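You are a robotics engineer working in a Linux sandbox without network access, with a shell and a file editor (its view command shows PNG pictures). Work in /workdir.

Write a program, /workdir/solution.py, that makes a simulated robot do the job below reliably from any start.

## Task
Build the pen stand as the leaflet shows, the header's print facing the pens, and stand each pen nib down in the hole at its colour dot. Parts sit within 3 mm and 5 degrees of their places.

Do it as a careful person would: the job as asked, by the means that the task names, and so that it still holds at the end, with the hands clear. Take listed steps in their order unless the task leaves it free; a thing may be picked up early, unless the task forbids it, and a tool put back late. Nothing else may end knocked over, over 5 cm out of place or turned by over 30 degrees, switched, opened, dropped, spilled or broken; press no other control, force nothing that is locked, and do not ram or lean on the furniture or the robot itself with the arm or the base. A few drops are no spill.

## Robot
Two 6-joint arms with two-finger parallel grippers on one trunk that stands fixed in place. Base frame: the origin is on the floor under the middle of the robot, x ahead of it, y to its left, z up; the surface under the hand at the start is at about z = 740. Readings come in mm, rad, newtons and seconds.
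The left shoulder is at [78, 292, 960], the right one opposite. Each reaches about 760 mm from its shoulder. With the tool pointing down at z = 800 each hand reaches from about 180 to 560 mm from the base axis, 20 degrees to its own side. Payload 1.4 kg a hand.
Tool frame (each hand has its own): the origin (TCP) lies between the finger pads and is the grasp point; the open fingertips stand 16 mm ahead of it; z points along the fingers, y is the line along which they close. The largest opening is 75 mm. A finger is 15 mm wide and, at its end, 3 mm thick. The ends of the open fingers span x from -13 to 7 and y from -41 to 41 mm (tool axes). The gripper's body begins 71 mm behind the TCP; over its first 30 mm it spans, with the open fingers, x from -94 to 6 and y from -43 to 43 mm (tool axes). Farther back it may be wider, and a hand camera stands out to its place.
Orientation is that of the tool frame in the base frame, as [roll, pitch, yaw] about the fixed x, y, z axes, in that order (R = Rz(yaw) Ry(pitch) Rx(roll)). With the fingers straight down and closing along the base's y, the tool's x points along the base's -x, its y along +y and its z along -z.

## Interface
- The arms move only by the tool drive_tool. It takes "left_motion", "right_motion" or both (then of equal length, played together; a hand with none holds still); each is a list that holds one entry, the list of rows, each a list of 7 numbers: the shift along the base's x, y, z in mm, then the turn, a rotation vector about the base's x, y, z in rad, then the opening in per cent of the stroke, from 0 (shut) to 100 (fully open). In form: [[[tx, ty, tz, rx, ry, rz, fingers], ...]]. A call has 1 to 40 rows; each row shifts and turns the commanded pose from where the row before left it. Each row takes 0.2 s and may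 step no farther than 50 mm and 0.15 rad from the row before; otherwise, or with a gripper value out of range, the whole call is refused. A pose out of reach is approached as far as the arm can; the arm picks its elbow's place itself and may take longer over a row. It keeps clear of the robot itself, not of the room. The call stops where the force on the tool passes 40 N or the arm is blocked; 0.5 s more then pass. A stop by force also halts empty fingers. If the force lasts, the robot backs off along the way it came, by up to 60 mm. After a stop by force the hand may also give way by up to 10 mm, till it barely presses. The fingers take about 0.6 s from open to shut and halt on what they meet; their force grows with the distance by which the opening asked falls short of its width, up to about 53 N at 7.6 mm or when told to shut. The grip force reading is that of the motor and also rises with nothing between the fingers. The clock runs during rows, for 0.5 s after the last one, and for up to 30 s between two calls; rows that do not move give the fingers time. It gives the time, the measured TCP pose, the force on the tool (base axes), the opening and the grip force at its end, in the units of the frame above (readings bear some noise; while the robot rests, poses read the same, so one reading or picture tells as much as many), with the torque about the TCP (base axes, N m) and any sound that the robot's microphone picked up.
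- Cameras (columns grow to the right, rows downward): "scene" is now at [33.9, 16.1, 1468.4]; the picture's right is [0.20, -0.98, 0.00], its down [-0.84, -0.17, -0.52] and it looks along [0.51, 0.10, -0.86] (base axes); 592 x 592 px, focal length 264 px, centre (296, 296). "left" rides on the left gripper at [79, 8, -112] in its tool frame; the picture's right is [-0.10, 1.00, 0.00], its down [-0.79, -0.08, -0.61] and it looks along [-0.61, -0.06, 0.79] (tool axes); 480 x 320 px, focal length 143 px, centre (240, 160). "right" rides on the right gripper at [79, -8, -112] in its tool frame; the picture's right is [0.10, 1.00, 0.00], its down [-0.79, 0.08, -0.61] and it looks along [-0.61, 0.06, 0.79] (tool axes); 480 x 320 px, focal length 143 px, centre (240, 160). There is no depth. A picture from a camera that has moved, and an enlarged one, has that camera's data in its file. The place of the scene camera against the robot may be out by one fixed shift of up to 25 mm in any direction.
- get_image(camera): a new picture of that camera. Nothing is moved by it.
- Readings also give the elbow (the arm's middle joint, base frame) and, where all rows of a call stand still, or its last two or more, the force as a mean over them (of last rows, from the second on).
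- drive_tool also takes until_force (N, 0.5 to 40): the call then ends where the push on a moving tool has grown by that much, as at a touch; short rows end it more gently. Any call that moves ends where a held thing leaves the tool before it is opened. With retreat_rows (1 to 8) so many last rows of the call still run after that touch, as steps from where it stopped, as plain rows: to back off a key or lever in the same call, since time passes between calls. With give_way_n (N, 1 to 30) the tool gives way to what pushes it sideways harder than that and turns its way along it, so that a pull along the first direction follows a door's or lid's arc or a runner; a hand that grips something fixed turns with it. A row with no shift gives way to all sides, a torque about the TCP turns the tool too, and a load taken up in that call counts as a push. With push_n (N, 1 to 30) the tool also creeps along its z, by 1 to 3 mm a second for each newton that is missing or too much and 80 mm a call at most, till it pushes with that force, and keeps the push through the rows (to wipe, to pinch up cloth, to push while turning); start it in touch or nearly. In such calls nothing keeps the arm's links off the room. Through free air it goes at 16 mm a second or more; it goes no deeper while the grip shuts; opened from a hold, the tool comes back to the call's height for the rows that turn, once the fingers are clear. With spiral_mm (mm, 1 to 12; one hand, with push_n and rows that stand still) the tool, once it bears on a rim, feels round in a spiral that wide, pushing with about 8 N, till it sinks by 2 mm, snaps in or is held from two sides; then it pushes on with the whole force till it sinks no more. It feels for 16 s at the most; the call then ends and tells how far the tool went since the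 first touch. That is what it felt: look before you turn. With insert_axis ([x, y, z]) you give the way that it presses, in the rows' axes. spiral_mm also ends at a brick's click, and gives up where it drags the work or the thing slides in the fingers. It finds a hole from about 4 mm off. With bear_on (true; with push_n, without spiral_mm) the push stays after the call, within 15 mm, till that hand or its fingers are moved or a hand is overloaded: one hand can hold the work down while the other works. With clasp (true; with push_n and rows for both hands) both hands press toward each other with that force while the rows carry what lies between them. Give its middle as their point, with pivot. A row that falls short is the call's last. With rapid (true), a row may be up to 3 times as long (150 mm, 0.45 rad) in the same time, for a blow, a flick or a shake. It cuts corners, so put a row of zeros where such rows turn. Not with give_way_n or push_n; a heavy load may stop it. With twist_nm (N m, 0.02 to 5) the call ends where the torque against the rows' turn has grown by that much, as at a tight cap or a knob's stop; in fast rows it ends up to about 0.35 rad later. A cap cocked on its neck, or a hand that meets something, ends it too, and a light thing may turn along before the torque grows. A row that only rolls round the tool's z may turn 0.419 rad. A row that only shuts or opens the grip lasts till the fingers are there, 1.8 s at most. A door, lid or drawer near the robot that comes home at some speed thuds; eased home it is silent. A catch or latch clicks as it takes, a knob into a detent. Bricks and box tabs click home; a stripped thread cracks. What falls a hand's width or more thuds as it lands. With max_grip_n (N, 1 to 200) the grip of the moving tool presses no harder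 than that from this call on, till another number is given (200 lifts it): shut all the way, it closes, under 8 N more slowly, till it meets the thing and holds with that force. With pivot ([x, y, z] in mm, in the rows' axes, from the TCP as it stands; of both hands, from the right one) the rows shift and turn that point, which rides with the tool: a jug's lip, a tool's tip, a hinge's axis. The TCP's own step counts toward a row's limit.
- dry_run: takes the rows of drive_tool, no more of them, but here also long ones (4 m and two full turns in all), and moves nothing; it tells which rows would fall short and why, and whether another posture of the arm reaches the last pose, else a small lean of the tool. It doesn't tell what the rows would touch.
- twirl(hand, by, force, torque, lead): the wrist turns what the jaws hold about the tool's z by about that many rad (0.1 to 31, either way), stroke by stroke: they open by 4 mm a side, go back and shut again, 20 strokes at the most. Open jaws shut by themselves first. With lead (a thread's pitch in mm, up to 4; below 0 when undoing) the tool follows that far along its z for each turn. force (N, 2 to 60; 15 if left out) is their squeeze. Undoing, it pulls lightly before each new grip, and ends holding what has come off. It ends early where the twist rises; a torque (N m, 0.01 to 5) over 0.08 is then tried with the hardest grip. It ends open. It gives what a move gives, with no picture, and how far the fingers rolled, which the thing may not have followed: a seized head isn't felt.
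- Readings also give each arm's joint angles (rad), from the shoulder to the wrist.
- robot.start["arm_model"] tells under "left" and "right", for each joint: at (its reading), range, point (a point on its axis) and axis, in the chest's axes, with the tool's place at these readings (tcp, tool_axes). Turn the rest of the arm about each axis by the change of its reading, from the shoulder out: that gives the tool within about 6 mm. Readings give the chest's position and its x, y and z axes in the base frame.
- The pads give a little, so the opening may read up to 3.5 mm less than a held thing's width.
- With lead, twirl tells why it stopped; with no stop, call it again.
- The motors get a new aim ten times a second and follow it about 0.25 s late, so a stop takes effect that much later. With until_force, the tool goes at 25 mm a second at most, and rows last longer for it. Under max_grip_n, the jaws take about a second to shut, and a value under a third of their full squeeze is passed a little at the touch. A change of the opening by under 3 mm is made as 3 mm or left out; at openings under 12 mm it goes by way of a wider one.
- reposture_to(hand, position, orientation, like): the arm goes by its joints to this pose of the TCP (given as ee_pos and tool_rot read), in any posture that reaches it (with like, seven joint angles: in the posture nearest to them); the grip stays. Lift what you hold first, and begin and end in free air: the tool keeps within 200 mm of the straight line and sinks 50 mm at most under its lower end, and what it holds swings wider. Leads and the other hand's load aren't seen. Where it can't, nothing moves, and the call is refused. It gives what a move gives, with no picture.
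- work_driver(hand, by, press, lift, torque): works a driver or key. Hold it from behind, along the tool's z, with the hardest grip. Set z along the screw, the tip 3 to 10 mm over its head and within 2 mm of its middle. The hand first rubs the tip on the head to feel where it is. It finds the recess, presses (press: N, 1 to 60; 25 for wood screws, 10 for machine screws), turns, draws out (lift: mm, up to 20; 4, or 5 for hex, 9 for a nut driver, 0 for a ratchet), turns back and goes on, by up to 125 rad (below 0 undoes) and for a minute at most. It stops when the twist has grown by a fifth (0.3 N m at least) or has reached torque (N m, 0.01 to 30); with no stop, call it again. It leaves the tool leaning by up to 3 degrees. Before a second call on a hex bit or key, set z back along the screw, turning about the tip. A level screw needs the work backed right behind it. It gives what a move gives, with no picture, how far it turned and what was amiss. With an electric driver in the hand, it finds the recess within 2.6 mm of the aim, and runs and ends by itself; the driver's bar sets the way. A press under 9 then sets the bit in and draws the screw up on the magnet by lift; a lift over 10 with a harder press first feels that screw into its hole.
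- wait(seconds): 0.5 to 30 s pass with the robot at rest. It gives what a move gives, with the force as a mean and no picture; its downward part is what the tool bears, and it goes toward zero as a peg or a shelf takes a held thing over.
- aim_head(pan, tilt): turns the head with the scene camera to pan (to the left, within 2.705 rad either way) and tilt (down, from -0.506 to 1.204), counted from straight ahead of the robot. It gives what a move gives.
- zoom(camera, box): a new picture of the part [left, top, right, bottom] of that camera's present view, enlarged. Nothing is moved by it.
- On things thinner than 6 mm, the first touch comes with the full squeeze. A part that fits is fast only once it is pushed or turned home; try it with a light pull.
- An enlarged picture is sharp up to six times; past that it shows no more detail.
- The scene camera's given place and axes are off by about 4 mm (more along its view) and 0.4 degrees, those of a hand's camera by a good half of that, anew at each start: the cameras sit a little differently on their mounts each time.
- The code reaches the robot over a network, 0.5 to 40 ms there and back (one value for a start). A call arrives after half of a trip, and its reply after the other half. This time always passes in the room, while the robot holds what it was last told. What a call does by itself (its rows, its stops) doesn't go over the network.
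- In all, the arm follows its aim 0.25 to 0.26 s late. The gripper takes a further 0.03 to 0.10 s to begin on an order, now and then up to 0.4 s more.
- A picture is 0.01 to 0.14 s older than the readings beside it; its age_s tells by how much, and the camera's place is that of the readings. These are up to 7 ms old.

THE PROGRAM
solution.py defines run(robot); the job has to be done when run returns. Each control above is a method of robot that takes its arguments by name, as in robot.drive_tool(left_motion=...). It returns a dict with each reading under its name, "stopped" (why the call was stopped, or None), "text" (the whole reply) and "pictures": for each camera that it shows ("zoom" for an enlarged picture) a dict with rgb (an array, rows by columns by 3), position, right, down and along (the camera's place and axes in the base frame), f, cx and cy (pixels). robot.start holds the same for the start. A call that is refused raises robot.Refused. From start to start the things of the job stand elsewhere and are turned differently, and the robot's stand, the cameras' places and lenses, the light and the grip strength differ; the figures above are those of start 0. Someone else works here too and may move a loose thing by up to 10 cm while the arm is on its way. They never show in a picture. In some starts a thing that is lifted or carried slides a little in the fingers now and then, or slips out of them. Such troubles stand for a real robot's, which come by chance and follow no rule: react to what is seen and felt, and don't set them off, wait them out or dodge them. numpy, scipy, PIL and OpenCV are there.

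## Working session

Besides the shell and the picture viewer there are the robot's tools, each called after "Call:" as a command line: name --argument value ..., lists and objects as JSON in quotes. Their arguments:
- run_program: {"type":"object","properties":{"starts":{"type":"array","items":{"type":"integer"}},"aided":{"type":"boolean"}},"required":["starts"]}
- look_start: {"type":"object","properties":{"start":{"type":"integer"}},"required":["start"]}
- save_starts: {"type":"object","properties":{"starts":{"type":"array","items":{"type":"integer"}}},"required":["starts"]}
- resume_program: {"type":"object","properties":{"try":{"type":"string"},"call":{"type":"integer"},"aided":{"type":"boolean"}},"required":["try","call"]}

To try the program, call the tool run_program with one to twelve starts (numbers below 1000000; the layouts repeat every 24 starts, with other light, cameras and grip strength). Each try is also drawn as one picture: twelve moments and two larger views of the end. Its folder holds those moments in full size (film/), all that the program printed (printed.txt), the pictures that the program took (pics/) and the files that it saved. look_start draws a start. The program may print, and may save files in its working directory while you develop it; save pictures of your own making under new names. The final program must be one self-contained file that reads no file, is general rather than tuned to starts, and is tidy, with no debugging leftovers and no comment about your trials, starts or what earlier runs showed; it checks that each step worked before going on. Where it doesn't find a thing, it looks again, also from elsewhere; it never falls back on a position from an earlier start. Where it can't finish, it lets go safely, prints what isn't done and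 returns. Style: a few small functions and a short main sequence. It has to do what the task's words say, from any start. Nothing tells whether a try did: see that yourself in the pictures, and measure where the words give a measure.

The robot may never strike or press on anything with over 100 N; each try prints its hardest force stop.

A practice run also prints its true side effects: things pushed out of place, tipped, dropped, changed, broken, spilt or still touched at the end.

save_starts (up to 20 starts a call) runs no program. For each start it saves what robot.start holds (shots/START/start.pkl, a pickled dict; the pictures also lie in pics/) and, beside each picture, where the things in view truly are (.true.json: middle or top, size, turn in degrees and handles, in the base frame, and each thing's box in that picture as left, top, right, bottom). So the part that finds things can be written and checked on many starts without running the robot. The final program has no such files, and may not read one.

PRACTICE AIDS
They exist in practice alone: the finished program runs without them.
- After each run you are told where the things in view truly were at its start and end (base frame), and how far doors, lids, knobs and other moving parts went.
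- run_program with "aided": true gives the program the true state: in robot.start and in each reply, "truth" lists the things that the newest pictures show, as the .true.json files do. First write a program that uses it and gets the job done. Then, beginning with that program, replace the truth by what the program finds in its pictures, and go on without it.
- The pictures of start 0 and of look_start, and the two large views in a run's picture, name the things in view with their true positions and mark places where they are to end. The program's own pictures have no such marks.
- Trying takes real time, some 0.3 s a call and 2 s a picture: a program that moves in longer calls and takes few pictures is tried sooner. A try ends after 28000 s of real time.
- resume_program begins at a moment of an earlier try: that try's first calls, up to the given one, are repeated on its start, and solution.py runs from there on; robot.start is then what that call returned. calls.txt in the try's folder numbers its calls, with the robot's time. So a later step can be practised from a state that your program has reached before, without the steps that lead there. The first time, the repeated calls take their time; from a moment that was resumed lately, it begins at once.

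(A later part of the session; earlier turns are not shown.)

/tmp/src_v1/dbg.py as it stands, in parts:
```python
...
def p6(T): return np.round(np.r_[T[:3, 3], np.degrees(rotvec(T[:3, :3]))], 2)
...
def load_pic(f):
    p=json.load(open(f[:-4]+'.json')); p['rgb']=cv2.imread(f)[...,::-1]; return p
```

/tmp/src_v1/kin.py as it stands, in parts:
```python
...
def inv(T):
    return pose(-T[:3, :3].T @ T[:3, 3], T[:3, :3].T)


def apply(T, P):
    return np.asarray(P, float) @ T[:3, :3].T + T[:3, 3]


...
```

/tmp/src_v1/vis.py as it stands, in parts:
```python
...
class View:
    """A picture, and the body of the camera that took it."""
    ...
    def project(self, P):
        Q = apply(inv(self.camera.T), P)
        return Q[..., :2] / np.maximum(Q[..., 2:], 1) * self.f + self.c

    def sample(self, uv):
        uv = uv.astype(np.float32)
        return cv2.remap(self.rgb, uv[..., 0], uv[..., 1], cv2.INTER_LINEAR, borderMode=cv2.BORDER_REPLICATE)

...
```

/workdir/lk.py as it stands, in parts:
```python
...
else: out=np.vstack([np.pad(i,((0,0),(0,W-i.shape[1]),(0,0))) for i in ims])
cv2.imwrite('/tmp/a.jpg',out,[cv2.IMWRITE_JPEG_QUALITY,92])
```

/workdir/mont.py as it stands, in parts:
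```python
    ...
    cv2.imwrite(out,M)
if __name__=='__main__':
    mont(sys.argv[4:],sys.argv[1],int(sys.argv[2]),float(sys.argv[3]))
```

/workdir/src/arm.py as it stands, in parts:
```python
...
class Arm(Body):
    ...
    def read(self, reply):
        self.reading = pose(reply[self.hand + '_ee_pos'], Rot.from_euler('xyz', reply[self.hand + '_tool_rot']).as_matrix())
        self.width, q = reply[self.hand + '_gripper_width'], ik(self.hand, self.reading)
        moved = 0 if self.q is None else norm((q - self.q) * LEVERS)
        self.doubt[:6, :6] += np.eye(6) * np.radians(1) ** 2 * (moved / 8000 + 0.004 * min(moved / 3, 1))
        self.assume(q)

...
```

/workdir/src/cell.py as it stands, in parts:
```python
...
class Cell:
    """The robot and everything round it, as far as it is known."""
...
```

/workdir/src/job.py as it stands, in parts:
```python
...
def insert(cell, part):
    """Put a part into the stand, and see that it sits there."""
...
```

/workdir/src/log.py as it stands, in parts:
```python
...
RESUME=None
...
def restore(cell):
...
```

Call:
run_program --starts '[24,25,26,27,28,29,30,31,32,33,34,35]'

```text
start 24: the program ran to its end; ended at 1027 s after 642 calls; force stops 0; side effects: none; picture: runs/017_start24/film.png
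truly, at the start (base frame, mm): pen stand base middle [452.0, 101.0, 751.0], turned -83.0 degrees; side panel middle [326.0, 426.0, 809.0], turned -6.0 degrees; side panel middle [380.0, 418.0, 809.0], turned 174.0 degrees; header board middle [446.0, 420.0, 871.0], turned -96.0 degrees; step block middle [299.0, 158.0, 763.0], turned -114.0 degrees; three-hole plate middle [345.0, -119.0, 757.0], turned -96.0 degrees; two-hole plate middle [265.0, -111.0, 757.0], turned -96.0 degrees; stick pen middle [522.0, -119.0, 820.0], turned -113.0 degrees; stick pen middle [506.0, -158.0, 820.0], turned -113.0 degrees; stick pen middle [489.0, -196.0, 820.0], turned -113.0 degrees; stick pen middle [473.0, -235.0, 820.0], turned -113.0 degrees; stick pen middle [457.0, -274.0, 820.0], turned -113.0 degrees; slotted block middle [386.0, 426.0, 753.0], turned -96.0 degrees; plate rest middle [305.0, -115.0, 747.0], turned -96.0 degrees; pen block middle [490.0, -195.0, 760.0], turned -113.0 degrees
truly, at the end (base frame, mm): pen stand base middle [473.0, 117.0, 751.0], turned -84.0 degrees; side panel middle [472.0, 36.0, 805.0], turned -84.0 degrees; side panel middle [456.0, 196.0, 805.0], turned -84.0 degrees; header board middle [534.0, 123.0, 867.0], turned -84.0 degrees; step block middle [491.0, 119.0, 779.0], turned -84.0 degrees; three-hole plate middle [435.0, 113.0, 815.0], turned -84.0 degrees; two-hole plate middle [490.0, 119.0, 857.0], turned -84.0 degrees; stick pen middle [493.0, 89.0, 858.0], turned -69.0 degrees; stick pen middle [439.0, 67.0, 818.0], turned -85.0 degrees; stick pen middle [430.0, 159.0, 818.0], turned -69.0 degrees; stick pen middle [487.0, 148.0, 858.0], turned -54.0 degrees; stick pen middle [435.0, 113.0, 818.0], turned -68.0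 degrees; slotted block middle [386.0, 425.0, 753.0], turned -115.0 degrees

start 25: the program ran to its end; ended at 1099 s after 719 calls; force stops 0; side effects: none; picture: runs/017_start25/film.png
truly, at the start (base frame, mm): pen stand base middle [458.0, 37.0, 751.0], turned -44.0 degrees; side panel middle [362.0, 300.0, 809.0], turned -9.0 degrees; side panel middle [416.0, 290.0, 809.0], turned 171.0 degrees; header board middle [482.0, 289.0, 871.0], turned -99.0 degrees; step block middle [287.0, -64.0, 763.0], turned 101.0 degrees; three-hole plate middle [385.0, -282.0, 757.0], turned -91.0 degrees; two-hole plate middle [305.0, -280.0, 757.0], turned -91.0 degrees; stick pen middle [562.0, -133.0, 820.0], turned -105.0 degrees; stick pen middle [551.0, -173.0, 820.0], turned -105.0 degrees; stick pen middle [541.0, -214.0, 820.0], turned -105.0 degrees; stick pen middle [530.0, -255.0, 820.0], turned -105.0 degrees; stick pen middle [519.0, -295.0, 820.0], turned -105.0 degrees; plate rest middle [345.0, -281.0, 747.0], turned -91.0 degrees; pen block middle [541.0, -212.0, 760.0], turned -105.0 degrees; slotted block middle [422.0, 298.0, 753.0], turned -99.0 degrees
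truly, at the end (base frame, mm): pen stand base middle [398.0, 24.0, 751.0], turned -84.0 degrees; side panel middle [397.0, -56.0, 805.0], turned -84.0 degrees; side panel middle [380.0, 103.0, 805.0], turned -84.0 degrees; header board middle [453.0, 30.0, 867.0], turned -84.0 degrees; step block middle [416.0, 26.0, 779.0], turned 96.0 degrees; three-hole plate middle [360.0, 21.0, 815.0], turned -84.0 degrees; two-hole plate middle [415.0, 26.0, 857.0], turned -84.0 degrees; stick pen middle [413.0, 56.0, 858.0], turned -84.0 degrees; stick pen middle [365.0, -24.0, 818.0], turned -69.0 degrees; stick pen middle [355.0, 66.0, 818.0], turned -53.0 degrees; stick pen middle [418.0, -4.0, 858.0], turned -70.0 degrees; stick pen middle [360.0, 20.0, 818.0], turned -54.0 degrees; plate rest middle [345.0, -281.0, 747.0], turned -91.0 degrees; slotted block middle [422.0, 297.0, 753.0], turned -99.0 degrees
Taking stock, as the left side panel does not go in.

start 26: the program ran to its end; ended at 519 s after 338 calls; force stops 0; side effects: none; picture: runs/017_start26/film.png
truly, at the start (base frame, mm): pen stand base middle [412.0, -5.0, 751.0], turned -180.0 degrees; side panel middle [302.0, 327.0, 809.0], turned -3.0 degrees; side panel middle [357.0, 322.0, 809.0], turned 177.0 degrees; header board middle [423.0, 327.0, 871.0], turned -93.0 degrees; step block middle [344.0, 173.0, 763.0], turned -3.0 degrees; three-hole plate middle [389.0, -247.0, 757.0], turned -108.0 degrees; two-hole plate middle [313.0, -222.0, 757.0], turned -108.0 degrees; stick pen middle [504.0, -161.0, 820.0], turned -92.0 degrees; stick pen middle [502.0, -203.0, 820.0], turned -92.0 degrees; stick pen middle [500.0, -245.0, 820.0], turned -92.0 degrees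; stick pen middle [498.0, -287.0, 820.0], turned -92.0 degrees; stick pen middle [497.0, -329.0, 820.0], turned -92.0 degrees; slotted block middle [362.0, 331.0, 753.0], turned -93.0 degrees; plate rest middle [351.0, -234.0, 747.0], turned -108.0 degrees; pen block middle [500.0, -243.0, 760.0], turned -92.0 degrees
truly, at the end (base frame, mm): pen stand base middle [436.0, 30.0, 751.0], turned -84.0 degrees; side panel middle [435.0, -51.0, 805.0], turned -84.0 degrees; side panel middle [418.0, 108.0, 805.0], turned -84.0 degrees; header board middle [486.0, 35.0, 867.0], turned -84.0 degrees; step block middle [454.0, 31.0, 779.0], turned -84.0 degrees; three-hole plate middle [398.0, 25.0, 815.0], turned -84.0 degrees; two-hole plate middle [313.0, -222.0, 757.0], turned -108.0 degrees; stick pen middle [504.0, -161.0, 820.0], turned -92.0 degrees; stick pen middle [502.0, -203.0, 820.0], turned -92.0 degrees; stick pen middle [500.0, -245.0, 820.0], turned -92.0 degrees; stick pen middle [498.0, -287.0, 820.0], turned -92.0 degrees; stick pen middle [497.0, -329.0, 820.0], turned -92.0 degrees; slotted block middle [362.0, 330.0, 753.0], turned -93.0 degrees; plate rest middle [351.0, -234.0, 747.0], turned -108.0 degrees
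Taking stock, as no hand can take the back plate to its place.
Taking stock, as no hand can take the back plate to its place.
Taking stock, as no hand can take the back plate to its place.
Taking stock, as no hand can take the back plate to its place.
Not done: back plate, pen, pen, pen, pen, pen

start 27: the program ran to its end; ended at 980 s after 595 calls; force stops 0; side effects: none; picture: runs/017_start27/film.png
truly, at the start (base frame, mm): pen stand base middle [496.0, 68.0, 751.0], turned 180.0 degrees; side panel middle [301.0, 269.0, 809.0], turned 9.0 degrees; side panel middle [356.0, 275.0, 809.0], turned -171.0 degrees; header board middle [419.0, 294.0, 871.0], turned -81.0 degrees; step block middle [335.0, -100.0, 763.0], turned -179.0 degrees; three-hole plate middle [392.0, -257.0, 757.0], turned -79.0 degrees; two-hole plate middle [314.0, -272.0, 757.0], turned -79.0 degrees; stick pen middle [553.0, -204.0, 820.0], turned -103.0 degrees; stick pen middle [544.0, -245.0, 820.0], turned -103.0 degrees; stick pen middle [534.0, -286.0, 820.0], turned -103.0 degrees; stick pen middle [524.0, -327.0, 820.0], turned -103.0 degrees; stick pen middle [514.0, -368.0, 820.0], turned -103.0 degrees; slotted block middle [360.0, 285.0, 753.0], turned -81.0 degrees; plate rest middle [353.0, -264.0, 747.0], turned -79.0 degrees; pen block middle [534.0, -284.0, 760.0], turned -103.0 degrees
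truly, at the end (base frame, mm): pen stand base middle [458.0, 43.0, 751.0], turned -85.0 degrees; side panel middle [456.0, -38.0, 805.0], turned -85.0 degrees; side panel middle [441.0, 122.0, 805.0], turned -85.0 degrees; header board middle [519.0, 48.0, 867.0], turned -85.0 degrees; step block middle [476.0, 45.0, 779.0], turned 95.0 degrees; three-hole plate middle [419.0, 39.0, 815.0], turned -85.0 degrees; two-hole plate middle [475.0, 44.0, 857.0], turned -85.0 degrees; stick pen middle [472.0, 74.0, 858.0], turned -70.0 degrees; stick pen middle [423.0, -7.0, 818.0], turned -70.0 degrees; stick pen middle [414.0, 85.0, 818.0], turned -54.0 degrees; stick pen middle [478.0, 14.0, 858.0], turned -55.0 degrees; stick pen middle [418.0, 39.0, 818.0], turned -54.0 degrees; slotted block middle [359.0, 292.0, 753.0], turned -81.0 degrees; plate rest middle [353.0, -264.0, 747.0], turned -79.0 degrees; short ruler middle [353.0, 853.0, 842.0], turned 84.0 degrees

start 28: the program ran to its end; ended at 970 s after 611 calls; force stops 0; side effects: none; picture: runs/017_start28/film.png
truly, at the start (base frame, mm): pen stand base middle [504.0, -13.0, 751.0], turned 77.0 degrees; side panel middle [406.0, 282.0, 809.0], turned 20.0 degrees; side panel middle [459.0, 298.0, 809.0], turned -160.0 degrees; header board middle [518.0, 329.0, 871.0], turned -70.0 degrees; step block middle [334.0, 91.0, 763.0], turned 94.0 degrees; three-hole plate middle [400.0, -233.0, 757.0], turned -88.0 degrees; two-hole plate middle [320.0, -236.0, 757.0], turned -88.0 degrees; stick pen middle [490.0, -204.0, 820.0], turned -92.0 degrees; stick pen middle [489.0, -246.0, 820.0], turned -92.0 degrees; stick pen middle [488.0, -288.0, 820.0], turned -92.0 degrees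; stick pen middle [486.0, -330.0, 820.0], turned -92.0 degrees; stick pen middle [485.0, -372.0, 820.0], turned -92.0 degrees; plate rest middle [360.0, -234.0, 747.0], turned -88.0 degrees; pen block middle [487.0, -286.0, 760.0], turned -92.0 degrees; slotted block middle [461.0, 308.0, 753.0], turned -70.0 degrees
truly, at the end (base frame, mm): pen stand base middle [444.0, 79.0, 751.0], turned -84.0 degrees; side panel middle [443.0, -1.0, 805.0], turned -84.0 degrees; side panel middle [427.0, 158.0, 805.0], turned -84.0 degrees; header board middle [505.0, 86.0, 867.0], turned -84.0 degrees; step block middle [462.0, 81.0, 779.0], turned 96.0 degrees; three-hole plate middle [406.0, 75.0, 815.0], turned -84.0 degrees; two-hole plate middle [462.0, 81.0, 857.0], turned -84.0 degrees; stick pen middle [458.0, 111.0, 858.0], turned -39.0 degrees; stick pen middle [411.0, 29.0, 818.0], turned -54.0 degrees; stick pen middle [401.0, 121.0, 818.0], turned -39.0 degrees; stick pen middle [464.0, 51.0, 858.0], turned -24.0 degrees; stick pen middle [406.0, 75.0, 818.0], turned -24.0 degrees; plate rest middle [360.0, -234.0, 747.0], turned -88.0 degrees; slotted block middle [462.0, 309.0, 753.0], turned -52.0 degrees; pen block middle [486.0, -286.0, 760.0], turned -92.0 degrees; short ruler middle [353.0, 853.0, 842.0], turned 84.0 degrees

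start 29: the program ran to its end; ended at 1410 s after 843 calls; force stops 0; side effects: stand pen green is still touched; picture: runs/017_start29/film.png
truly, at the start (base frame, mm): pen stand base middle [487.0, -47.0, 751.0], turned -70.0 degrees; side panel middle [424.0, 179.0, 809.0], turned 33.0 degrees; side panel middle [472.0, 208.0, 809.0], turned -147.0 degrees; header board middle [522.0, 251.0, 871.0], turned -57.0 degrees; step block middle [303.0, -5.0, 763.0], turned 140.0 degrees; three-hole plate middle [398.0, -358.0, 757.0], turned -87.0 degrees; two-hole plate middle [318.0, -363.0, 757.0], turned -87.0 degrees; stick pen middle [569.0, -308.0, 820.0], turned -104.0 degrees; stick pen middle [559.0, -349.0, 820.0], turned -104.0 degrees; stick pen middle [549.0, -390.0, 820.0], turned -104.0 degrees; stick pen middle [538.0, -431.0, 820.0], turned -104.0 degrees; stick pen middle [528.0, -471.0, 820.0], turned -104.0 degrees; plate rest middle [358.0, -361.0, 747.0], turned -87.0 degrees; pen block middle [549.0, -388.0, 760.0], turned -104.0 degrees; slotted block middle [471.0, 218.0, 753.0], turned -57.0 degrees
truly, at the end (base frame, mm): pen stand base middle [323.0, -43.0, 751.0], turned -84.0 degrees; side panel middle [323.0, -123.0, 805.0], turned -84.0 degrees; side panel middle [306.0, 36.0, 805.0], turned -84.0 degrees; header board middle [379.0, -36.0, 867.0], turned -84.0 degrees; step block middle [341.0, -41.0, 779.0], turned -84.0 degrees; three-hole plate middle [286.0, -46.0, 815.0], turned -84.0 degrees; two-hole plate middle [341.0, -40.0, 857.0], turned -84.0 degrees; stick pen middle [344.0, -69.0, 858.0], turned -50.0 degrees; stick pen middle [558.0, -349.0, 820.0], turned -104.0 degrees; stick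 pen middle [282.0, 0.0, 818.0], turned -39.0 degrees; stick pen middle [337.0, -10.0, 858.0], turned -39.0 degrees; stick pen middle [296.0, -48.0, 909.0], turned -22.0 degrees; slotted block middle [471.0, 218.0, 753.0], turned -57.0 degrees; plate rest middle [358.0, -361.0, 747.0], turned -87.0 degrees
Taking stock, as no hand can take the right side panel to its place.
Taking stock, as the pen does not go in.
Taking stock, as the pen does not go in.
Taking stock, as the pen does not go in.
Not done: pen, pen

start 30: the program ran to its end; ended at 1058 s after 635 calls; force stops 0; side effects: none; picture: runs/017_start30/film.png
truly, at the start (base frame, mm): pen stand base middle [290.0, 200.0, 751.0], turned 1.0 degrees; side panel middle [268.0, 411.0, 809.0], turned 5.0 degrees; side panel middle [323.0, 413.0, 809.0], turned -175.0 degrees; header board middle [387.0, 427.0, 871.0], turned -85.0 degrees; step block middle [376.0, 44.0, 763.0], turned 70.0 degrees; three-hole plate middle [356.0, -139.0, 757.0], turned -88.0 degrees; two-hole plate middle [276.0, -142.0, 757.0], turned -88.0 degrees; stick pen middle [476.0, -85.0, 820.0], turned -89.0 degrees; stick pen middle [477.0, -127.0, 820.0], turned -89.0 degrees; stick pen middle [477.0, -169.0, 820.0], turned -89.0 degrees; stick pen middle [478.0, -211.0, 820.0], turned -89.0 degrees; stick pen middle [479.0, -253.0, 820.0], turned -89.0 degrees; pen block middle [477.0, -168.0, 760.0], turned -89.0 degrees; plate rest middle [316.0, -141.0, 747.0], turned -88.0 degrees; slotted block middle [327.0, 423.0, 753.0], turned -85.0 degrees; leaflet middle [659.0, 15.0, 873.0], turned -98.0 degrees
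truly, at the end (base frame, mm): pen stand base middle [361.0, 148.0, 751.0], turned -76.0 degrees; side panel middle [371.0, 68.0, 805.0], turned -76.0 degrees; side panel middle [332.0, 223.0, 805.0], turned -76.0 degrees; header board middle [420.0, 163.0, 867.0], turned -76.0 degrees; step block middle [379.0, 152.0, 779.0], turned 104.0 degrees; three-hole plate middle [323.0, 138.0, 815.0], turned -76.0 degrees; two-hole plate middle [377.0, 152.0, 857.0], turned -76.0 degrees; stick pen middle [369.0, 181.0, 858.0], turned -61.0 degrees; stick pen middle [335.0, 92.0, 818.0], turned -61.0 degrees; stick pen middle [312.0, 181.0, 818.0], turned -45.0 degrees; stick pen middle [384.0, 123.0, 858.0], turned -46.0 degrees; stick pen middle [324.0, 137.0, 818.0], turned -31.0 degrees; slotted block middle [328.0, 422.0, 753.0], turned -105.0 degrees
Taking stock, as the base is not where it was.

start 31: the program ran to its end; ended at 442 s after 272 calls; force stops 0; side effects: none; picture: runs/017_start31/film.png
truly, at the start (base frame, mm): pen stand base middle [462.0, 41.0, 751.0], turned 82.0 degrees; side panel middle [455.0, 262.0, 809.0], turned 8.0 degrees; side panel middle [510.0, 267.0, 809.0], turned -172.0 degrees; header board middle [574.0, 285.0, 871.0], turned -82.0 degrees; step block middle [304.0, -26.0, 763.0], turned -73.0 degrees; three-hole plate middle [415.0, -290.0, 757.0], turned -76.0 degrees; two-hole plate middle [337.0, -309.0, 757.0], turned -76.0 degrees; stick pen middle [528.0, -174.0, 820.0], turned -94.0 degrees; stick pen middle [525.0, -216.0, 820.0], turned -94.0 degrees; stick pen middle [522.0, -258.0, 820.0], turned -94.0 degrees; stick pen middle [520.0, -300.0, 820.0], turned -94.0 degrees;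 stick pen middle [517.0, -342.0, 820.0], turned -94.0 degrees; plate rest middle [376.0, -300.0, 747.0], turned -76.0 degrees; slotted block middle [514.0, 277.0, 753.0], turned -82.0 degrees; pen block middle [522.0, -256.0, 760.0], turned -94.0 degrees
truly, at the end (base frame, mm): pen stand base middle [424.0, 21.0, 751.0], turned -84.0 degrees; side panel middle [423.0, -59.0, 805.0], turned -84.0 degrees; side panel middle [407.0, 100.0, 805.0], turned -84.0 degrees; header board middle [569.0, 303.0, 871.0], turned -63.0 degrees; step block middle [441.0, 23.0, 779.0], turned -84.0 degrees; three-hole plate middle [415.0, -290.0, 757.0], turned -76.0 degrees; two-hole plate middle [337.0, -309.0, 757.0], turned -76.0 degrees; stick pen middle [528.0, -174.0, 820.0], turned -94.0 degrees; stick pen middle [525.0, -216.0, 820.0], turned -94.0 degrees; stick pen middle [522.0, -258.0, 820.0], turned -94.0 degrees; stick pen middle [520.0, -300.0, 820.0], turned -94.0 degrees; stick pen middle [517.0, -342.0, 820.0], turned -94.0 degrees; slotted block middle [515.0, 276.0, 753.0], turned -63.0 degrees; plate rest middle [376.0, -300.0, 747.0], turned -76.0 degrees; leaflet middle [733.0, -51.0, 873.0], turned -92.0 degrees
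Taking stock, as the rack is not where it was.
Taking stock, as the rack is not where it was.
Taking stock, as the rack is not where it was.
Taking stock, as the rack is not where it was.
Not done: header, front plate, back plate, pen, pen, pen, pen, pen

start 32: the program ran to its end; ended at 914 s after 588 calls; force stops 0; side effects: none; picture: runs/017_start32/film.png
truly, at the start (base frame, mm): pen stand base middle [508.0, 53.0, 751.0], turned 70.0 degrees; side panel middle [421.0, 319.0, 809.0], turned -12.0 degrees; side panel middle [475.0, 306.0, 809.0], turned 168.0 degrees; header board middle [541.0, 301.0, 871.0], turned -102.0 degrees; step block middle [301.0, 231.0, 763.0], turned 69.0 degrees; three-hole plate middle [402.0, -247.0, 757.0], turned -117.0 degrees; two-hole plate middle [331.0, -211.0, 757.0], turned -117.0 degrees; stick pen middle [580.0, -150.0, 820.0], turned -103.0 degrees; stick pen middle [571.0, -191.0, 820.0], turned -103.0 degrees; stick pen middle [561.0, -232.0, 820.0], turned -103.0 degrees; stick pen middle [552.0, -273.0, 820.0], turned -103.0 degrees; stick pen middle [542.0, -314.0, 820.0], turned -103.0 degrees; slotted block middle [482.0, 314.0, 753.0], turned -102.0 degrees; plate rest middle [367.0, -229.0, 747.0], turned -117.0 degrees
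truly, at the end (base frame, mm): pen stand base middle [410.0, 63.0, 751.0], turned -85.0 degrees; side panel middle [407.0, -18.0, 805.0], turned -85.0 degrees; side panel middle [393.0, 142.0, 805.0], turned -85.0 degrees; header board middle [471.0, 68.0, 867.0], turned -85.0 degrees; step block middle [427.0, 64.0, 779.0], turned 95.0 degrees; three-hole plate middle [371.0, 60.0, 815.0], turned -85.0 degrees; two-hole plate middle [427.0, 64.0, 857.0], turned -85.0 degrees; stick pen middle [429.0, 34.0, 858.0], turned -70.0 degrees; stick pen middle [374.0, 15.0, 818.0], turned -71.0 degrees; stick pen middle [367.0, 107.0, 818.0], turned -55.0 degrees; stick pen middle [425.0, 94.0, 858.0], turned -55.0 degrees; stick pen middle [371.0, 61.0, 818.0], turned -54.0 degrees; plate rest middle [367.0, -229.0, 747.0], turned -117.0 degrees; slotted block middle [481.0, 311.0, 753.0], turned -103.0 degrees

start 33: the program ran to its end; ended at 1189 s after 726 calls; force stops 0; side effects: none; picture: runs/017_start33/film.png
truly, at the start (base frame, mm): pen stand base middle [506.0, 41.0, 751.0], turned -116.0 degrees; side panel middle [402.0, 345.0, 809.0], turned 10.0 degrees; side panel middle [457.0, 352.0, 809.0], turned -170.0 degrees; header board middle [520.0, 373.0, 871.0], turned -80.0 degrees; step block middle [315.0, 142.0, 763.0], turned -12.0 degrees; three-hole plate middle [399.0, -250.0, 757.0], turned -97.0 degrees; two-hole plate middle [320.0, -240.0, 757.0], turned -97.0 degrees; stick pen middle [521.0, -138.0, 820.0], turned -100.0 degrees; stick pen middle [514.0, -180.0, 820.0], turned -100.0 degrees; stick pen middle [507.0, -221.0, 820.0], turned -100.0 degrees; stick pen middle [500.0, -263.0, 820.0], turned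 -100.0 degrees; stick pen middle [493.0, -304.0, 820.0], turned -100.0 degrees; plate rest middle [360.0, -245.0, 747.0], turned -97.0 degrees; slotted block middle [460.0, 362.0, 753.0], turned -80.0 degrees; pen block middle [507.0, -219.0, 760.0], turned -100.0 degrees
truly, at the end (base frame, mm): pen stand base middle [482.0, 84.0, 751.0], turned -84.0 degrees; side panel middle [482.0, 3.0, 805.0], turned -84.0 degrees; side panel middle [464.0, 162.0, 805.0], turned -84.0 degrees; header board middle [541.0, 90.0, 867.0], turned -84.0 degrees; step block middle [500.0, 85.0, 779.0], turned -84.0 degrees; three-hole plate middle [444.0, 79.0, 815.0], turned -83.0 degrees; two-hole plate middle [499.0, 86.0, 857.0], turned -84.0 degrees; stick pen middle [496.0, 116.0, 858.0], turned -55.0 degrees; stick pen middle [450.0, 32.0, 818.0], turned -69.0 degrees; stick pen middle [439.0, 124.0, 818.0], turned -54.0 degrees; stick pen middle [502.0, 56.0, 858.0], turned -69.0 degrees; stick pen middle [444.0, 78.0, 818.0], turned -54.0 degrees; plate rest middle [360.0, -245.0, 747.0], turned -97.0 degrees; slotted block middle [461.0, 362.0, 753.0], turned -62.0 degrees
Taking stock, as the pen does not go in.

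start 34: the program ran to its end; ended at 470 s after 305 calls; force stops 0; side effects: none; picture: runs/017_start34/film.png
truly, at the start (base frame, mm): pen stand base middle [418.0, -3.0, 751.0], turned -158.0 degrees; side panel middle [289.0, 285.0, 809.0], turned -16.0 degrees; side panel middle [341.0, 267.0, 809.0], turned 164.0 degrees; header board middle [406.0, 257.0, 871.0], turned -106.0 degrees; step block middle [239.0, -42.0, 763.0], turned 113.0 degrees; three-hole plate middle [355.0, -290.0, 757.0], turned -99.0 degrees; two-hole plate middle [275.0, -277.0, 757.0], turned -99.0 degrees; stick pen middle [457.0, -267.0, 820.0], turned -74.0 degrees; stick pen middle [469.0, -308.0, 820.0], turned -74.0 degrees; stick pen middle [480.0, -348.0, 820.0], turned -74.0 degrees; stick pen middle [492.0, -388.0, 820.0], turned -74.0 degrees; stick pen middle [503.0, -429.0, 820.0], turned -74.0 degrees; plate rest middle [315.0, -284.0, 747.0], turned -99.0 degrees; slotted block middle [348.0, 274.0, 753.0], turned -106.0 degrees; pen block middle [480.0, -346.0, 760.0], turned -74.0 degrees; leaflet middle [679.0, -54.0, 873.0], turned -82.0 degrees
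truly, at the end (base frame, mm): pen stand base middle [409.0, -3.0, 751.0], turned -83.0 degrees; side panel middle [409.0, -83.0, 806.0], turned -83.0 degrees; side panel middle [390.0, 75.0, 805.0], turned -83.0 degrees; header board middle [459.0, 3.0, 867.0], turned -83.0 degrees; step block middle [427.0, -1.0, 779.0], turned 97.0 degrees; three-hole plate middle [371.0, -7.0, 815.0], turned -83.0 degrees; two-hole plate middle [276.0, -277.0, 757.0], turned -99.0 degrees; stick pen middle [457.0, -267.0, 820.0], turned -74.0 degrees; stick pen middle [469.0, -308.0, 820.0], turned -74.0 degrees; stick pen middle [480.0, -348.0, 820.0], turned -74.0 degrees; stick pen middle [492.0, -388.0, 820.0], turned -74.0 degrees; stick pen middle [503.0, -429.0, 820.0], turned -74.0 degrees; plate rest middle [315.0, -284.0, 747.0], turned -99.0 degrees; slotted block middle [348.0, 274.0, 753.0], turned -106.0 degrees; long ruler middle [408.0, 787.0, 867.0], turned -96.0 degrees; pen block middle [480.0, -346.0, 760.0], turned -74.0 degrees
Taking stock, as no hand can take the back plate to its place.
Taking stock, as no hand can take the back plate to its place.
Taking stock, as no hand can take the back plate to its place.
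Taking stock, as no hand can take the back plate to its place.
Not done: back plate, pen, pen, pen, pen, pen

start 35: the program ran to its end; ended at 60 s after 26 calls; force stops 0; side effects: none; picture: runs/017_start35/film.png
truly, at the start (base frame, mm): pen stand base middle [366.0, 75.0, 751.0], turned -21.0 degrees; side panel middle [278.0, 358.0, 809.0], turned 1.0 degrees; side panel middle [333.0, 357.0, 809.0], turned -179.0 degrees; header board middle [399.0, 368.0, 871.0], turned -89.0 degrees; step block middle [530.0, 47.0, 763.0], turned -94.0 degrees; three-hole plate middle [341.0, -184.0, 757.0], turned -95.0 degrees; two-hole plate middle [261.0, -177.0, 757.0], turned -95.0 degrees; stick pen middle [469.0, -120.0, 820.0], turned -78.0 degrees; stick pen middle [477.0, -161.0, 820.0], turned -78.0 degrees; stick pen middle [486.0, -202.0, 820.0], turned -78.0 degrees; stick pen middle [494.0, -243.0, 820.0], turned -78.0 degrees; stick pen middle [503.0, -284.0, 820.0], turned -78.0 degrees; slotted block middle [338.0, 366.0, 753.0], turned -89.0 degrees; plate rest middle [301.0, -181.0, 747.0], turned -95.0 degrees; pen block middle [485.0, -200.0, 760.0], turned -78.0 degrees; leaflet middle [698.0, 177.0, 873.0], turned -84.0 degrees
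truly, at the end (base frame, mm): pen stand base middle [366.0, 75.0, 751.0], turned -21.0 degrees; side panel middle [278.0, 358.0, 809.0], turned 1.0 degrees; side panel middle [333.0, 357.0, 809.0], turned -179.0 degrees; header board middle [399.0, 368.0, 871.0], turned -89.0 degrees; step block middle [530.0, 47.0, 763.0], turned -94.0 degrees; three-hole plate middle [341.0, -184.0, 757.0], turned -95.0 degrees; two-hole plate middle [261.0, -177.0, 757.0], turned -95.0 degrees; stick pen middle [469.0, -120.0, 820.0], turned -78.0 degrees; stick pen middle [477.0, -161.0, 820.0], turned -78.0 degrees; stick pen middle [486.0, -202.0, 820.0], turned -78.0 degrees; stick pen middle [494.0, -243.0, 820.0], turned -78.0 degrees; stick pen middle [503.0, -284.0, 820.0], turned -78.0 degrees; slotted block middle [338.0, 366.0, 753.0], turned -89.0 degrees; plate rest middle [301.0, -181.0, 747.0], turned -95.0 degrees
Taking stock, as the leaflet is not to be seen.
Taking stock, as the leaflet is not to be seen.
Taking stock, as the leaflet is not to be seen.
Taking stock, as the leaflet is not to be seen.
Not done: right side panel, left side panel, step block, header, front plate, back plate, pen, pen, pen, pen, pen
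```

```bash
cd /workdir
for s in 24 25 27 28 29 30 32 33; do grep -E "^(dots|order)" runs/017_start$s/log.txt | cut -c1-330; done; grep -c "NOT HOME" runs/017_*/log.txt
```

```text
dots [[160.0, 161.0, 165.0], [159.0, 160.0, 162.0], [102.0, 29.0, 24.0], [31.0, 67.0, 34.0], [32.0, 44.0, 90.0]] caps [[38.0, 31.0, 30.0], [41.0, 72.0, 141.0], [176.0, 44.0, 33.0], [106.0, 48.0, 117.0], [34.0, 103.0, 47.0]]
order [3 0 2 4 1] [[0.05000000074505806, 0.23999999463558197, 0.38999998569488525, 0.17000000178813934, 0.23999999463558197], [0.05000000074505806, 0.25, 0.38999998569488525, 0.17000000178813934, 0.23999999463558197], [0.2800000011920929, 0.5400000214576721, 0.05999999865889549, 0.3199999928474426, 0.5], [0.1899999976158142, 0.3
dots [[82.0, 100.0, 114.0], [82.0, 102.0, 117.0], [69.0, 19.0, 17.0], [20.0, 47.0, 26.0], [20.0, 30.0, 65.0]] caps [[33.0, 109.0, 54.0], [100.0, 50.0, 128.0], [165.0, 44.0, 37.0], [38.0, 71.0, 148.0], [36.0, 34.0, 35.0]]
order [4 1 2 0 3] [[0.23000000417232513, 0.17000000178813934, 0.4300000071525574, 0.20999999344348907, 0.07000000029802322], [0.23000000417232513, 0.17000000178813934, 0.4300000071525574, 0.20000000298023224, 0.07999999821186066], [0.49000000953674316, 0.3199999928474426, 0.07000000029802322, 0.5299999713897705, 0.28999999165534
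dots [[104.0, 113.0, 121.0], [103.0, 113.0, 122.0], [72.0, 19.0, 14.0], [18.0, 47.0, 23.0], [20.0, 29.0, 64.0]] caps [[25.0, 85.0, 41.0], [83.0, 39.0, 102.0], [137.0, 32.0, 26.0], [28.0, 55.0, 121.0], [27.0, 24.0, 24.0]]
order [4 1 2 0 3] [[0.23000000417232513, 0.17000000178813934, 0.4099999964237213, 0.25, 0.05000000074505806], [0.23000000417232513, 0.17000000178813934, 0.4099999964237213, 0.25, 0.05999999865889549], [0.5099999904632568, 0.3400000035762787, 0.05999999865889549, 0.5699999928474426, 0.30000001192092896], [0.05999999865889549, 0.3
dots [[105.0, 114.0, 121.0], [108.0, 120.0, 128.0], [81.0, 22.0, 17.0], [24.0, 51.0, 25.0], [26.0, 33.0, 65.0]] caps [[32.0, 107.0, 51.0], [103.0, 49.0, 125.0], [165.0, 43.0, 35.0], [38.0, 71.0, 150.0], [34.0, 30.0, 30.0]]
order [4 1 2 0 3] [[0.23000000417232513, 0.17000000178813934, 0.38999998569488525, 0.25, 0.05999999865889549], [0.23000000417232513, 0.18000000715255737, 0.4000000059604645, 0.23999999463558197, 0.05999999865889549], [0.5099999904632568, 0.3400000035762787, 0.03999999910593033, 0.5600000023841858, 0.30000001192092896], [0.090000
dots [[129.0, 146.0, 157.0], [123.0, 135.0, 147.0], [85.0, 26.0, 26.0], [19.0, 59.0, 35.0], [25.0, 41.0, 88.0]] caps [[27.0, 94.0, 47.0], [87.0, 44.0, 112.0], [145.0, 39.0, 35.0], [33.0, 63.0, 139.0], [30.0, 29.0, 31.0]]
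order [1 4 2 0 3] [[0.2199999988079071, 0.17000000178813934, 0.38999998569488525, 0.23999999463558197, 0.03999999910593033], [0.23000000417232513, 0.1599999964237213, 0.3799999952316284, 0.23999999463558197, 0.03999999910593033], [0.47999998927116394, 0.3100000023841858, 0.07000000029802322, 0.5199999809265137, 0.280000001192092
dots [[152.0, 170.0, 193.0], [144.0, 163.0, 184.0], [96.0, 28.0, 27.0], [22.0, 73.0, 41.0], [23.0, 45.0, 104.0]] caps [[24.0, 25.0, 29.0], [28.0, 58.0, 133.0], [129.0, 34.0, 32.0], [80.0, 40.0, 110.0], [24.0, 87.0, 47.0]]
order [0 3 2 4 1] [[0.019999999552965164, 0.25, 0.38999998569488525, 0.17000000178813934, 0.2199999988079071], [0.029999999329447746, 0.25, 0.38999998569488525, 0.17000000178813934, 0.2199999988079071], [0.3199999928474426, 0.5600000023841858, 0.03999999910593033, 0.3400000035762787, 0.5], [0.20999999344348907, 0.340000003576278
dots [[137.0, 154.0, 166.0], [135.0, 152.0, 164.0], [96.0, 29.0, 25.0], [26.0, 74.0, 41.0], [28.0, 47.0, 103.0]] caps [[28.0, 94.0, 48.0], [87.0, 44.0, 112.0], [145.0, 39.0, 34.0], [34.0, 65.0, 140.0], [33.0, 31.0, 34.0]]
order [1 4 2 0 3] [[0.2199999988079071, 0.17000000178813934, 0.38999998569488525, 0.23999999463558197, 0.03999999910593033], [0.2199999988079071, 0.17000000178813934, 0.38999998569488525, 0.23999999463558197, 0.03999999910593033], [0.5, 0.33000001311302185, 0.05000000074505806, 0.550000011920929, 0.30000001192092896], [0.0299999
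dots [[23.0, 26.0, 32.0], [78.0, 44.0, 126.0], [100.0, 27.0, 27.0], [21.0, 74.0, 41.0], [22.0, 44.0, 108.0]] caps [[23.0, 23.0, 26.0], [22.0, 48.0, 113.0], [109.0, 28.0, 25.0], [67.0, 32.0, 91.0], [20.0, 70.0, 37.0]]
order [0 3 2 4 1] [[0.03999999910593033, 0.23999999463558197, 0.38999998569488525, 0.1599999964237213, 0.2199999988079071], [0.18000000715255737, 0.20000000298023224, 0.41999998688697815, 0.03999999910593033, 0.3799999952316284], [0.33000001311302185, 0.5699999928474426, 0.029999999329447746, 0.3499999940395355, 0.50999999046325
runs/017_start24/log.txt:1
runs/017_start25/log.txt:3
runs/017_start26/log.txt:0
runs/017_start27/log.txt:1
runs/017_start28/log.txt:0
runs/017_start29/log.txt:0
runs/017_start30/log.txt:0
runs/017_start31/log.txt:0
runs/017_start32/log.txt:1
runs/017_start33/log.txt:0
runs/017_start34/log.txt:0
runs/017_start35/log.txt:0
```

View /workdir/runs/017_start24/film.png

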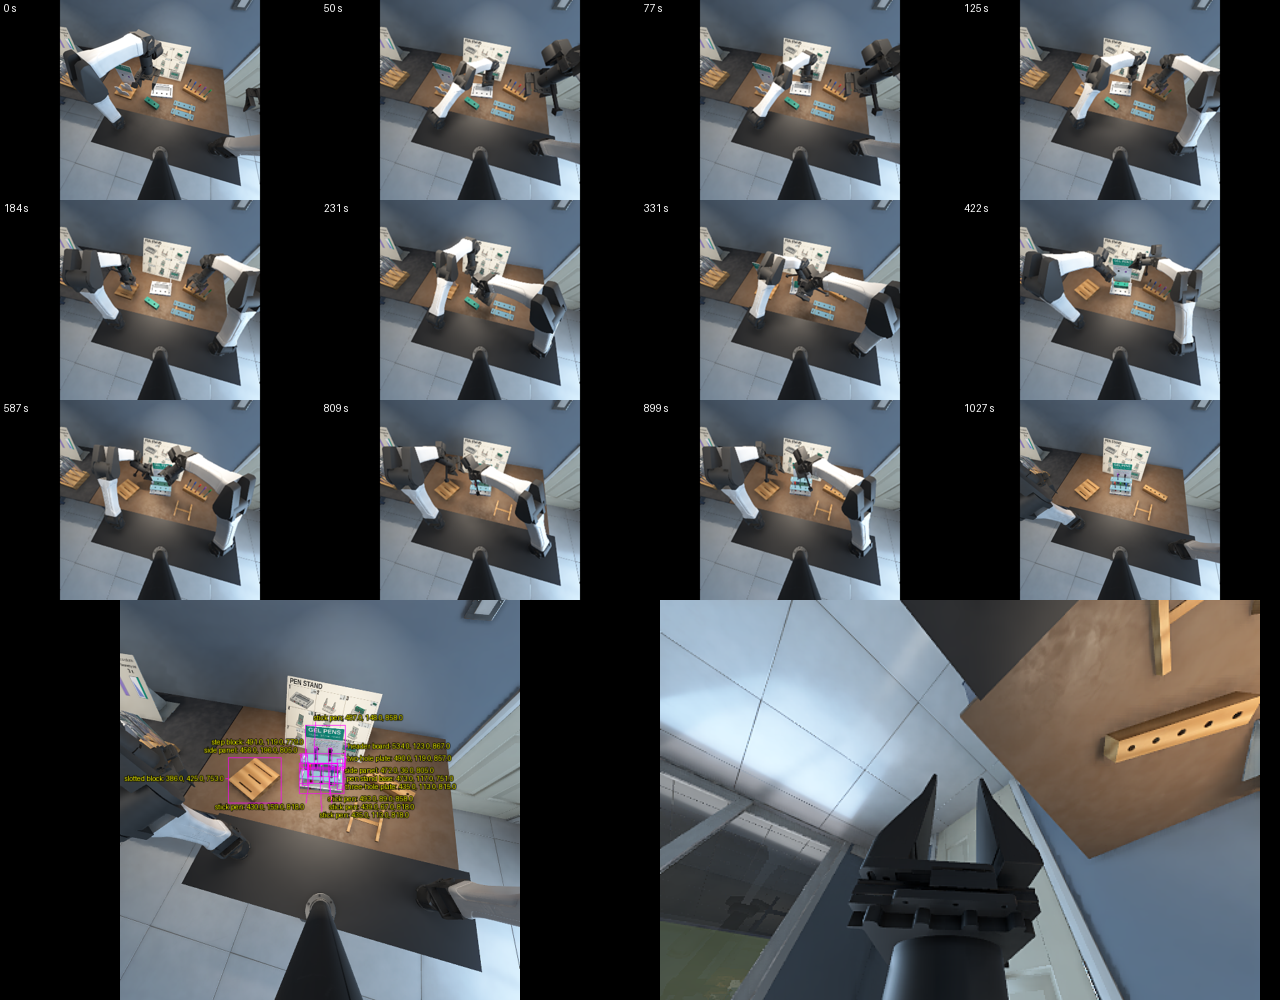

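```bash
cd /workdir; for s in 24 25 33; do grep -B3 -A3 "^dots" runs/017_start$s/log.txt | grep CHECK; done; ls runs/017_start24/pics | wc -l; ls runs/017_start24/pics | head -5;  ls runs/017_start24/pics | tail -3; grep -n zoom runs/017_start24/calls.txt | awk '$2>560 && $2<660' | head -30
```

```text
CHECKPOINT 368 t 596.1
CHECKPOINT 373 t 612.6
CHECKPOINT 463 t 680.8
CHECKPOINT 468 t 695.8
CHECKPOINT 371 t 587.3
CHECKPOINT 376 t 603.7
636
000_left.json
000_left.png
000_right.json
000_right.png
000_scene.json
691_zoom.png
692_zoom.json
692_zoom.png
343:343 566.9 s zoom
344:344 567.0 s zoom
345:345 567.0 s zoom
349:349 575.7 s zoom
350:350 575.7 s zoom
351:351 575.7 s zoom
355:355 583.4 s zoom
356:356 583.4 s zoom
357:357 583.4 s zoom
360:360 589.5 s zoom
361:361 589.5 s zoom
362:362 589.5 s zoom
366:366 596.1 s zoom
367:367 596.2 s zoom
368:368 596.2 s zoom
372:372 612.6 s zoom
373:373 612.6 s zoom
376:376 618.8 s zoom
377:377 618.8 s zoom
379:379 621.9 s zoom
380:380 621.9 s zoom
384:384 630.4 s zoom
385:385 630.4 s zoom
389:389 644.6 s zoom
390:390 644.6 s zoom
391:391 644.6 s zoom
393:393 647.8 s zoom
394:394 647.8 s zoom
395:395 647.9 s zoom
399:399 655.5 s zoom
```

```bash
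cd /workdir; cat > pic.py <<'E'
import sys,os,re
# pic.py run callnumber -> file of that zoom call
def pic(run,n):
    d='/workdir/runs/'+run
    z=[int(l.split()[0]) for l in open(d+'/calls.txt') if l.split()[-1]=='zoom']
    fs=sorted((f for f in os.listdir(d+'/pics') if f.endswith('zoom.png')),key=lambda f:int(f.split('_')[0]))
    return d+'/pics/'+fs[len(fs)-len(z)+z.index(n)]
if __name__=='__main__':
    import cv2,numpy as np
    ims=[cv2.imread(pic(*(lambda r,n:(r,int(n)))(*a.split(':')))) for a in sys.argv[1:]]
    cv2.imwrite('/tmp/a.jpg',np.hstack([cv2.resize(i,(i.shape[1]*592//i.shape[0],592)) for i in ims]))
E
python3 pic.py 017_start24:372 017_start25:467 017_start33:375
```

```text
(no output)
```

View /tmp/a.jpg

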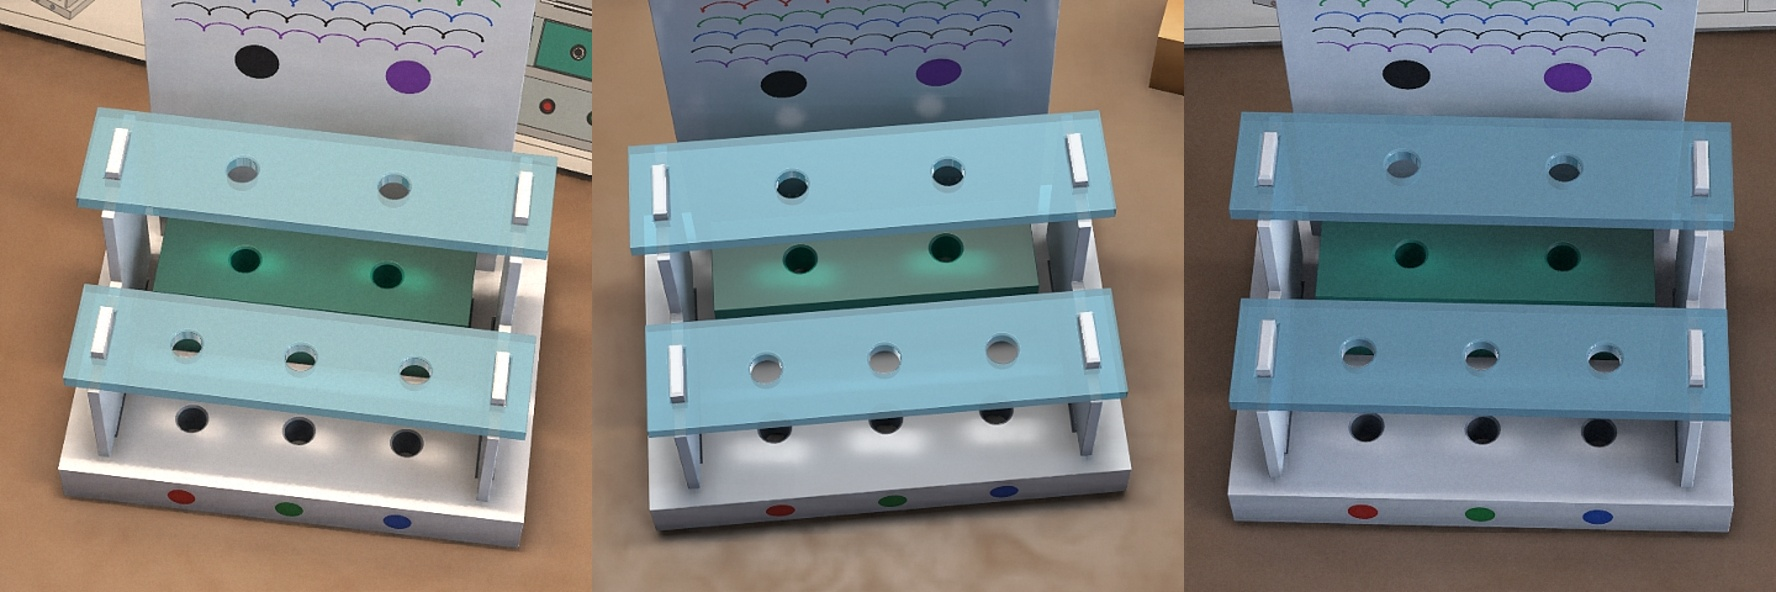

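```bash
cd /workdir; cat > /tmp/ck.py <<'E'
import sys,glob
sys.path.insert(0,'/workdir')
for f in ('kin','shapes','vis','arm','cell','plan','job','dbg','log'): exec(open(f'/workdir/src/{f}.py').read())
from pic import pic
log=lambda *a:0
snap=lambda *a:0
class FR: pass
def load(run,n=None):
    global RESUME
    fs=sorted(glob.glob(f'/workdir/runs/{run}/ck*.pkl'))
    f=fs[-1] if n is None else fs[n] if n<30 else f'/workdir/runs/{run}/ck{n:04d}.pkl'
    r=FR(); r.state=pickle.load(open(f,'rb')); r.start=r.state['start']; c=Cell(r); RESUME=True; restore(c); return c
def view_of(c,run,n,cam=None): return View(load_pic(pic(run,n)),cam or c.eye)
E
cat > /tmp/d1.py <<'E'
exec(open('/tmp/ck.py').read())
ims=[]
for run,ck,n in (('017_start24',368,372),('017_start25',463,467),('017_start33',371,375)):
    c=load(run,ck); v=view_of(c,run,n); print(p6(inv(c.header.place)@c.header.local))
    xs,zs=np.meshgrid(np.arange(-75,75,.5),np.arange(180,80,-.5))
    uv=v.project(apply(c.header.T,np.stack([xs,0*xs-1.5,zs],-1))); im=v.sample(uv)
    for x in (-30,30):
        m=(im.sum(2)<0.62*np.median(im[(abs(xs)<15)&(abs(zs-118)<10)].sum(1)))&(abs(xs-x)<14)&(zs<135)&(zs>105); print(xs[m].mean(),zs[m].mean(),zs[m].min(),zs[m].max())
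    ims.append(im[...,::-1].astype(np.uint8))
cv2.imwrite('/tmp/a.jpg',np.hstack(ims))
E
python3 /tmp/d1.py; grep -h "SEATED header" runs/017_*/log.txt
```

```text
[-0.02 -0.32  0.52 -2.85 -0.03 -0.04]
-30.425204918032787 126.6188524590164 118.0 134.5
29.834578441835646 126.77321237993597 118.5 134.5
[-0.33  0.57 -0.8  -0.39  0.1   0.11]
-30.1035 126.0615 117.5 134.5
30.191860465116278 126.25845665961945 117.5 134.5
[ 0.46 -0.37 -0.61 -0.64 -0.72  0.29]
-29.678166838311018 120.0859938208033 111.5 134.5
31.198827292110874 119.16417910447761 111.0 134.5
SEATED header [ 0.28 -0.28  0.44 -2.76 -0.01 -0.04]
SEATED header [-0.14  0.56 -0.62 -0.36 -0.05 -0.04]
SEATED header [ 0.17  0.04 -0.48  2.49 -0.04 -0.27]
SEATED header [0.51 0.74 2.97 0.25 0.29 0.32]
SEATED header [-0.3   0.09  0.38 -2.69 -0.05 -0.31]
SEATED header [-0.12  0.28  1.05 -0.01  0.03  0.02]
SEATED header [ 0.38 -0.36 -0.07 -2.89  0.01  0.08]
SEATED header [-0.36  0.54 -7.11 -2.43  0.05  0.01]
SEATED header [ 0.43  0.16 -0.72 -0.6  -0.78  0.25]
SEATED header [ 0.1   0.01 -0.93  2.38 -0.08 -0.22]
```

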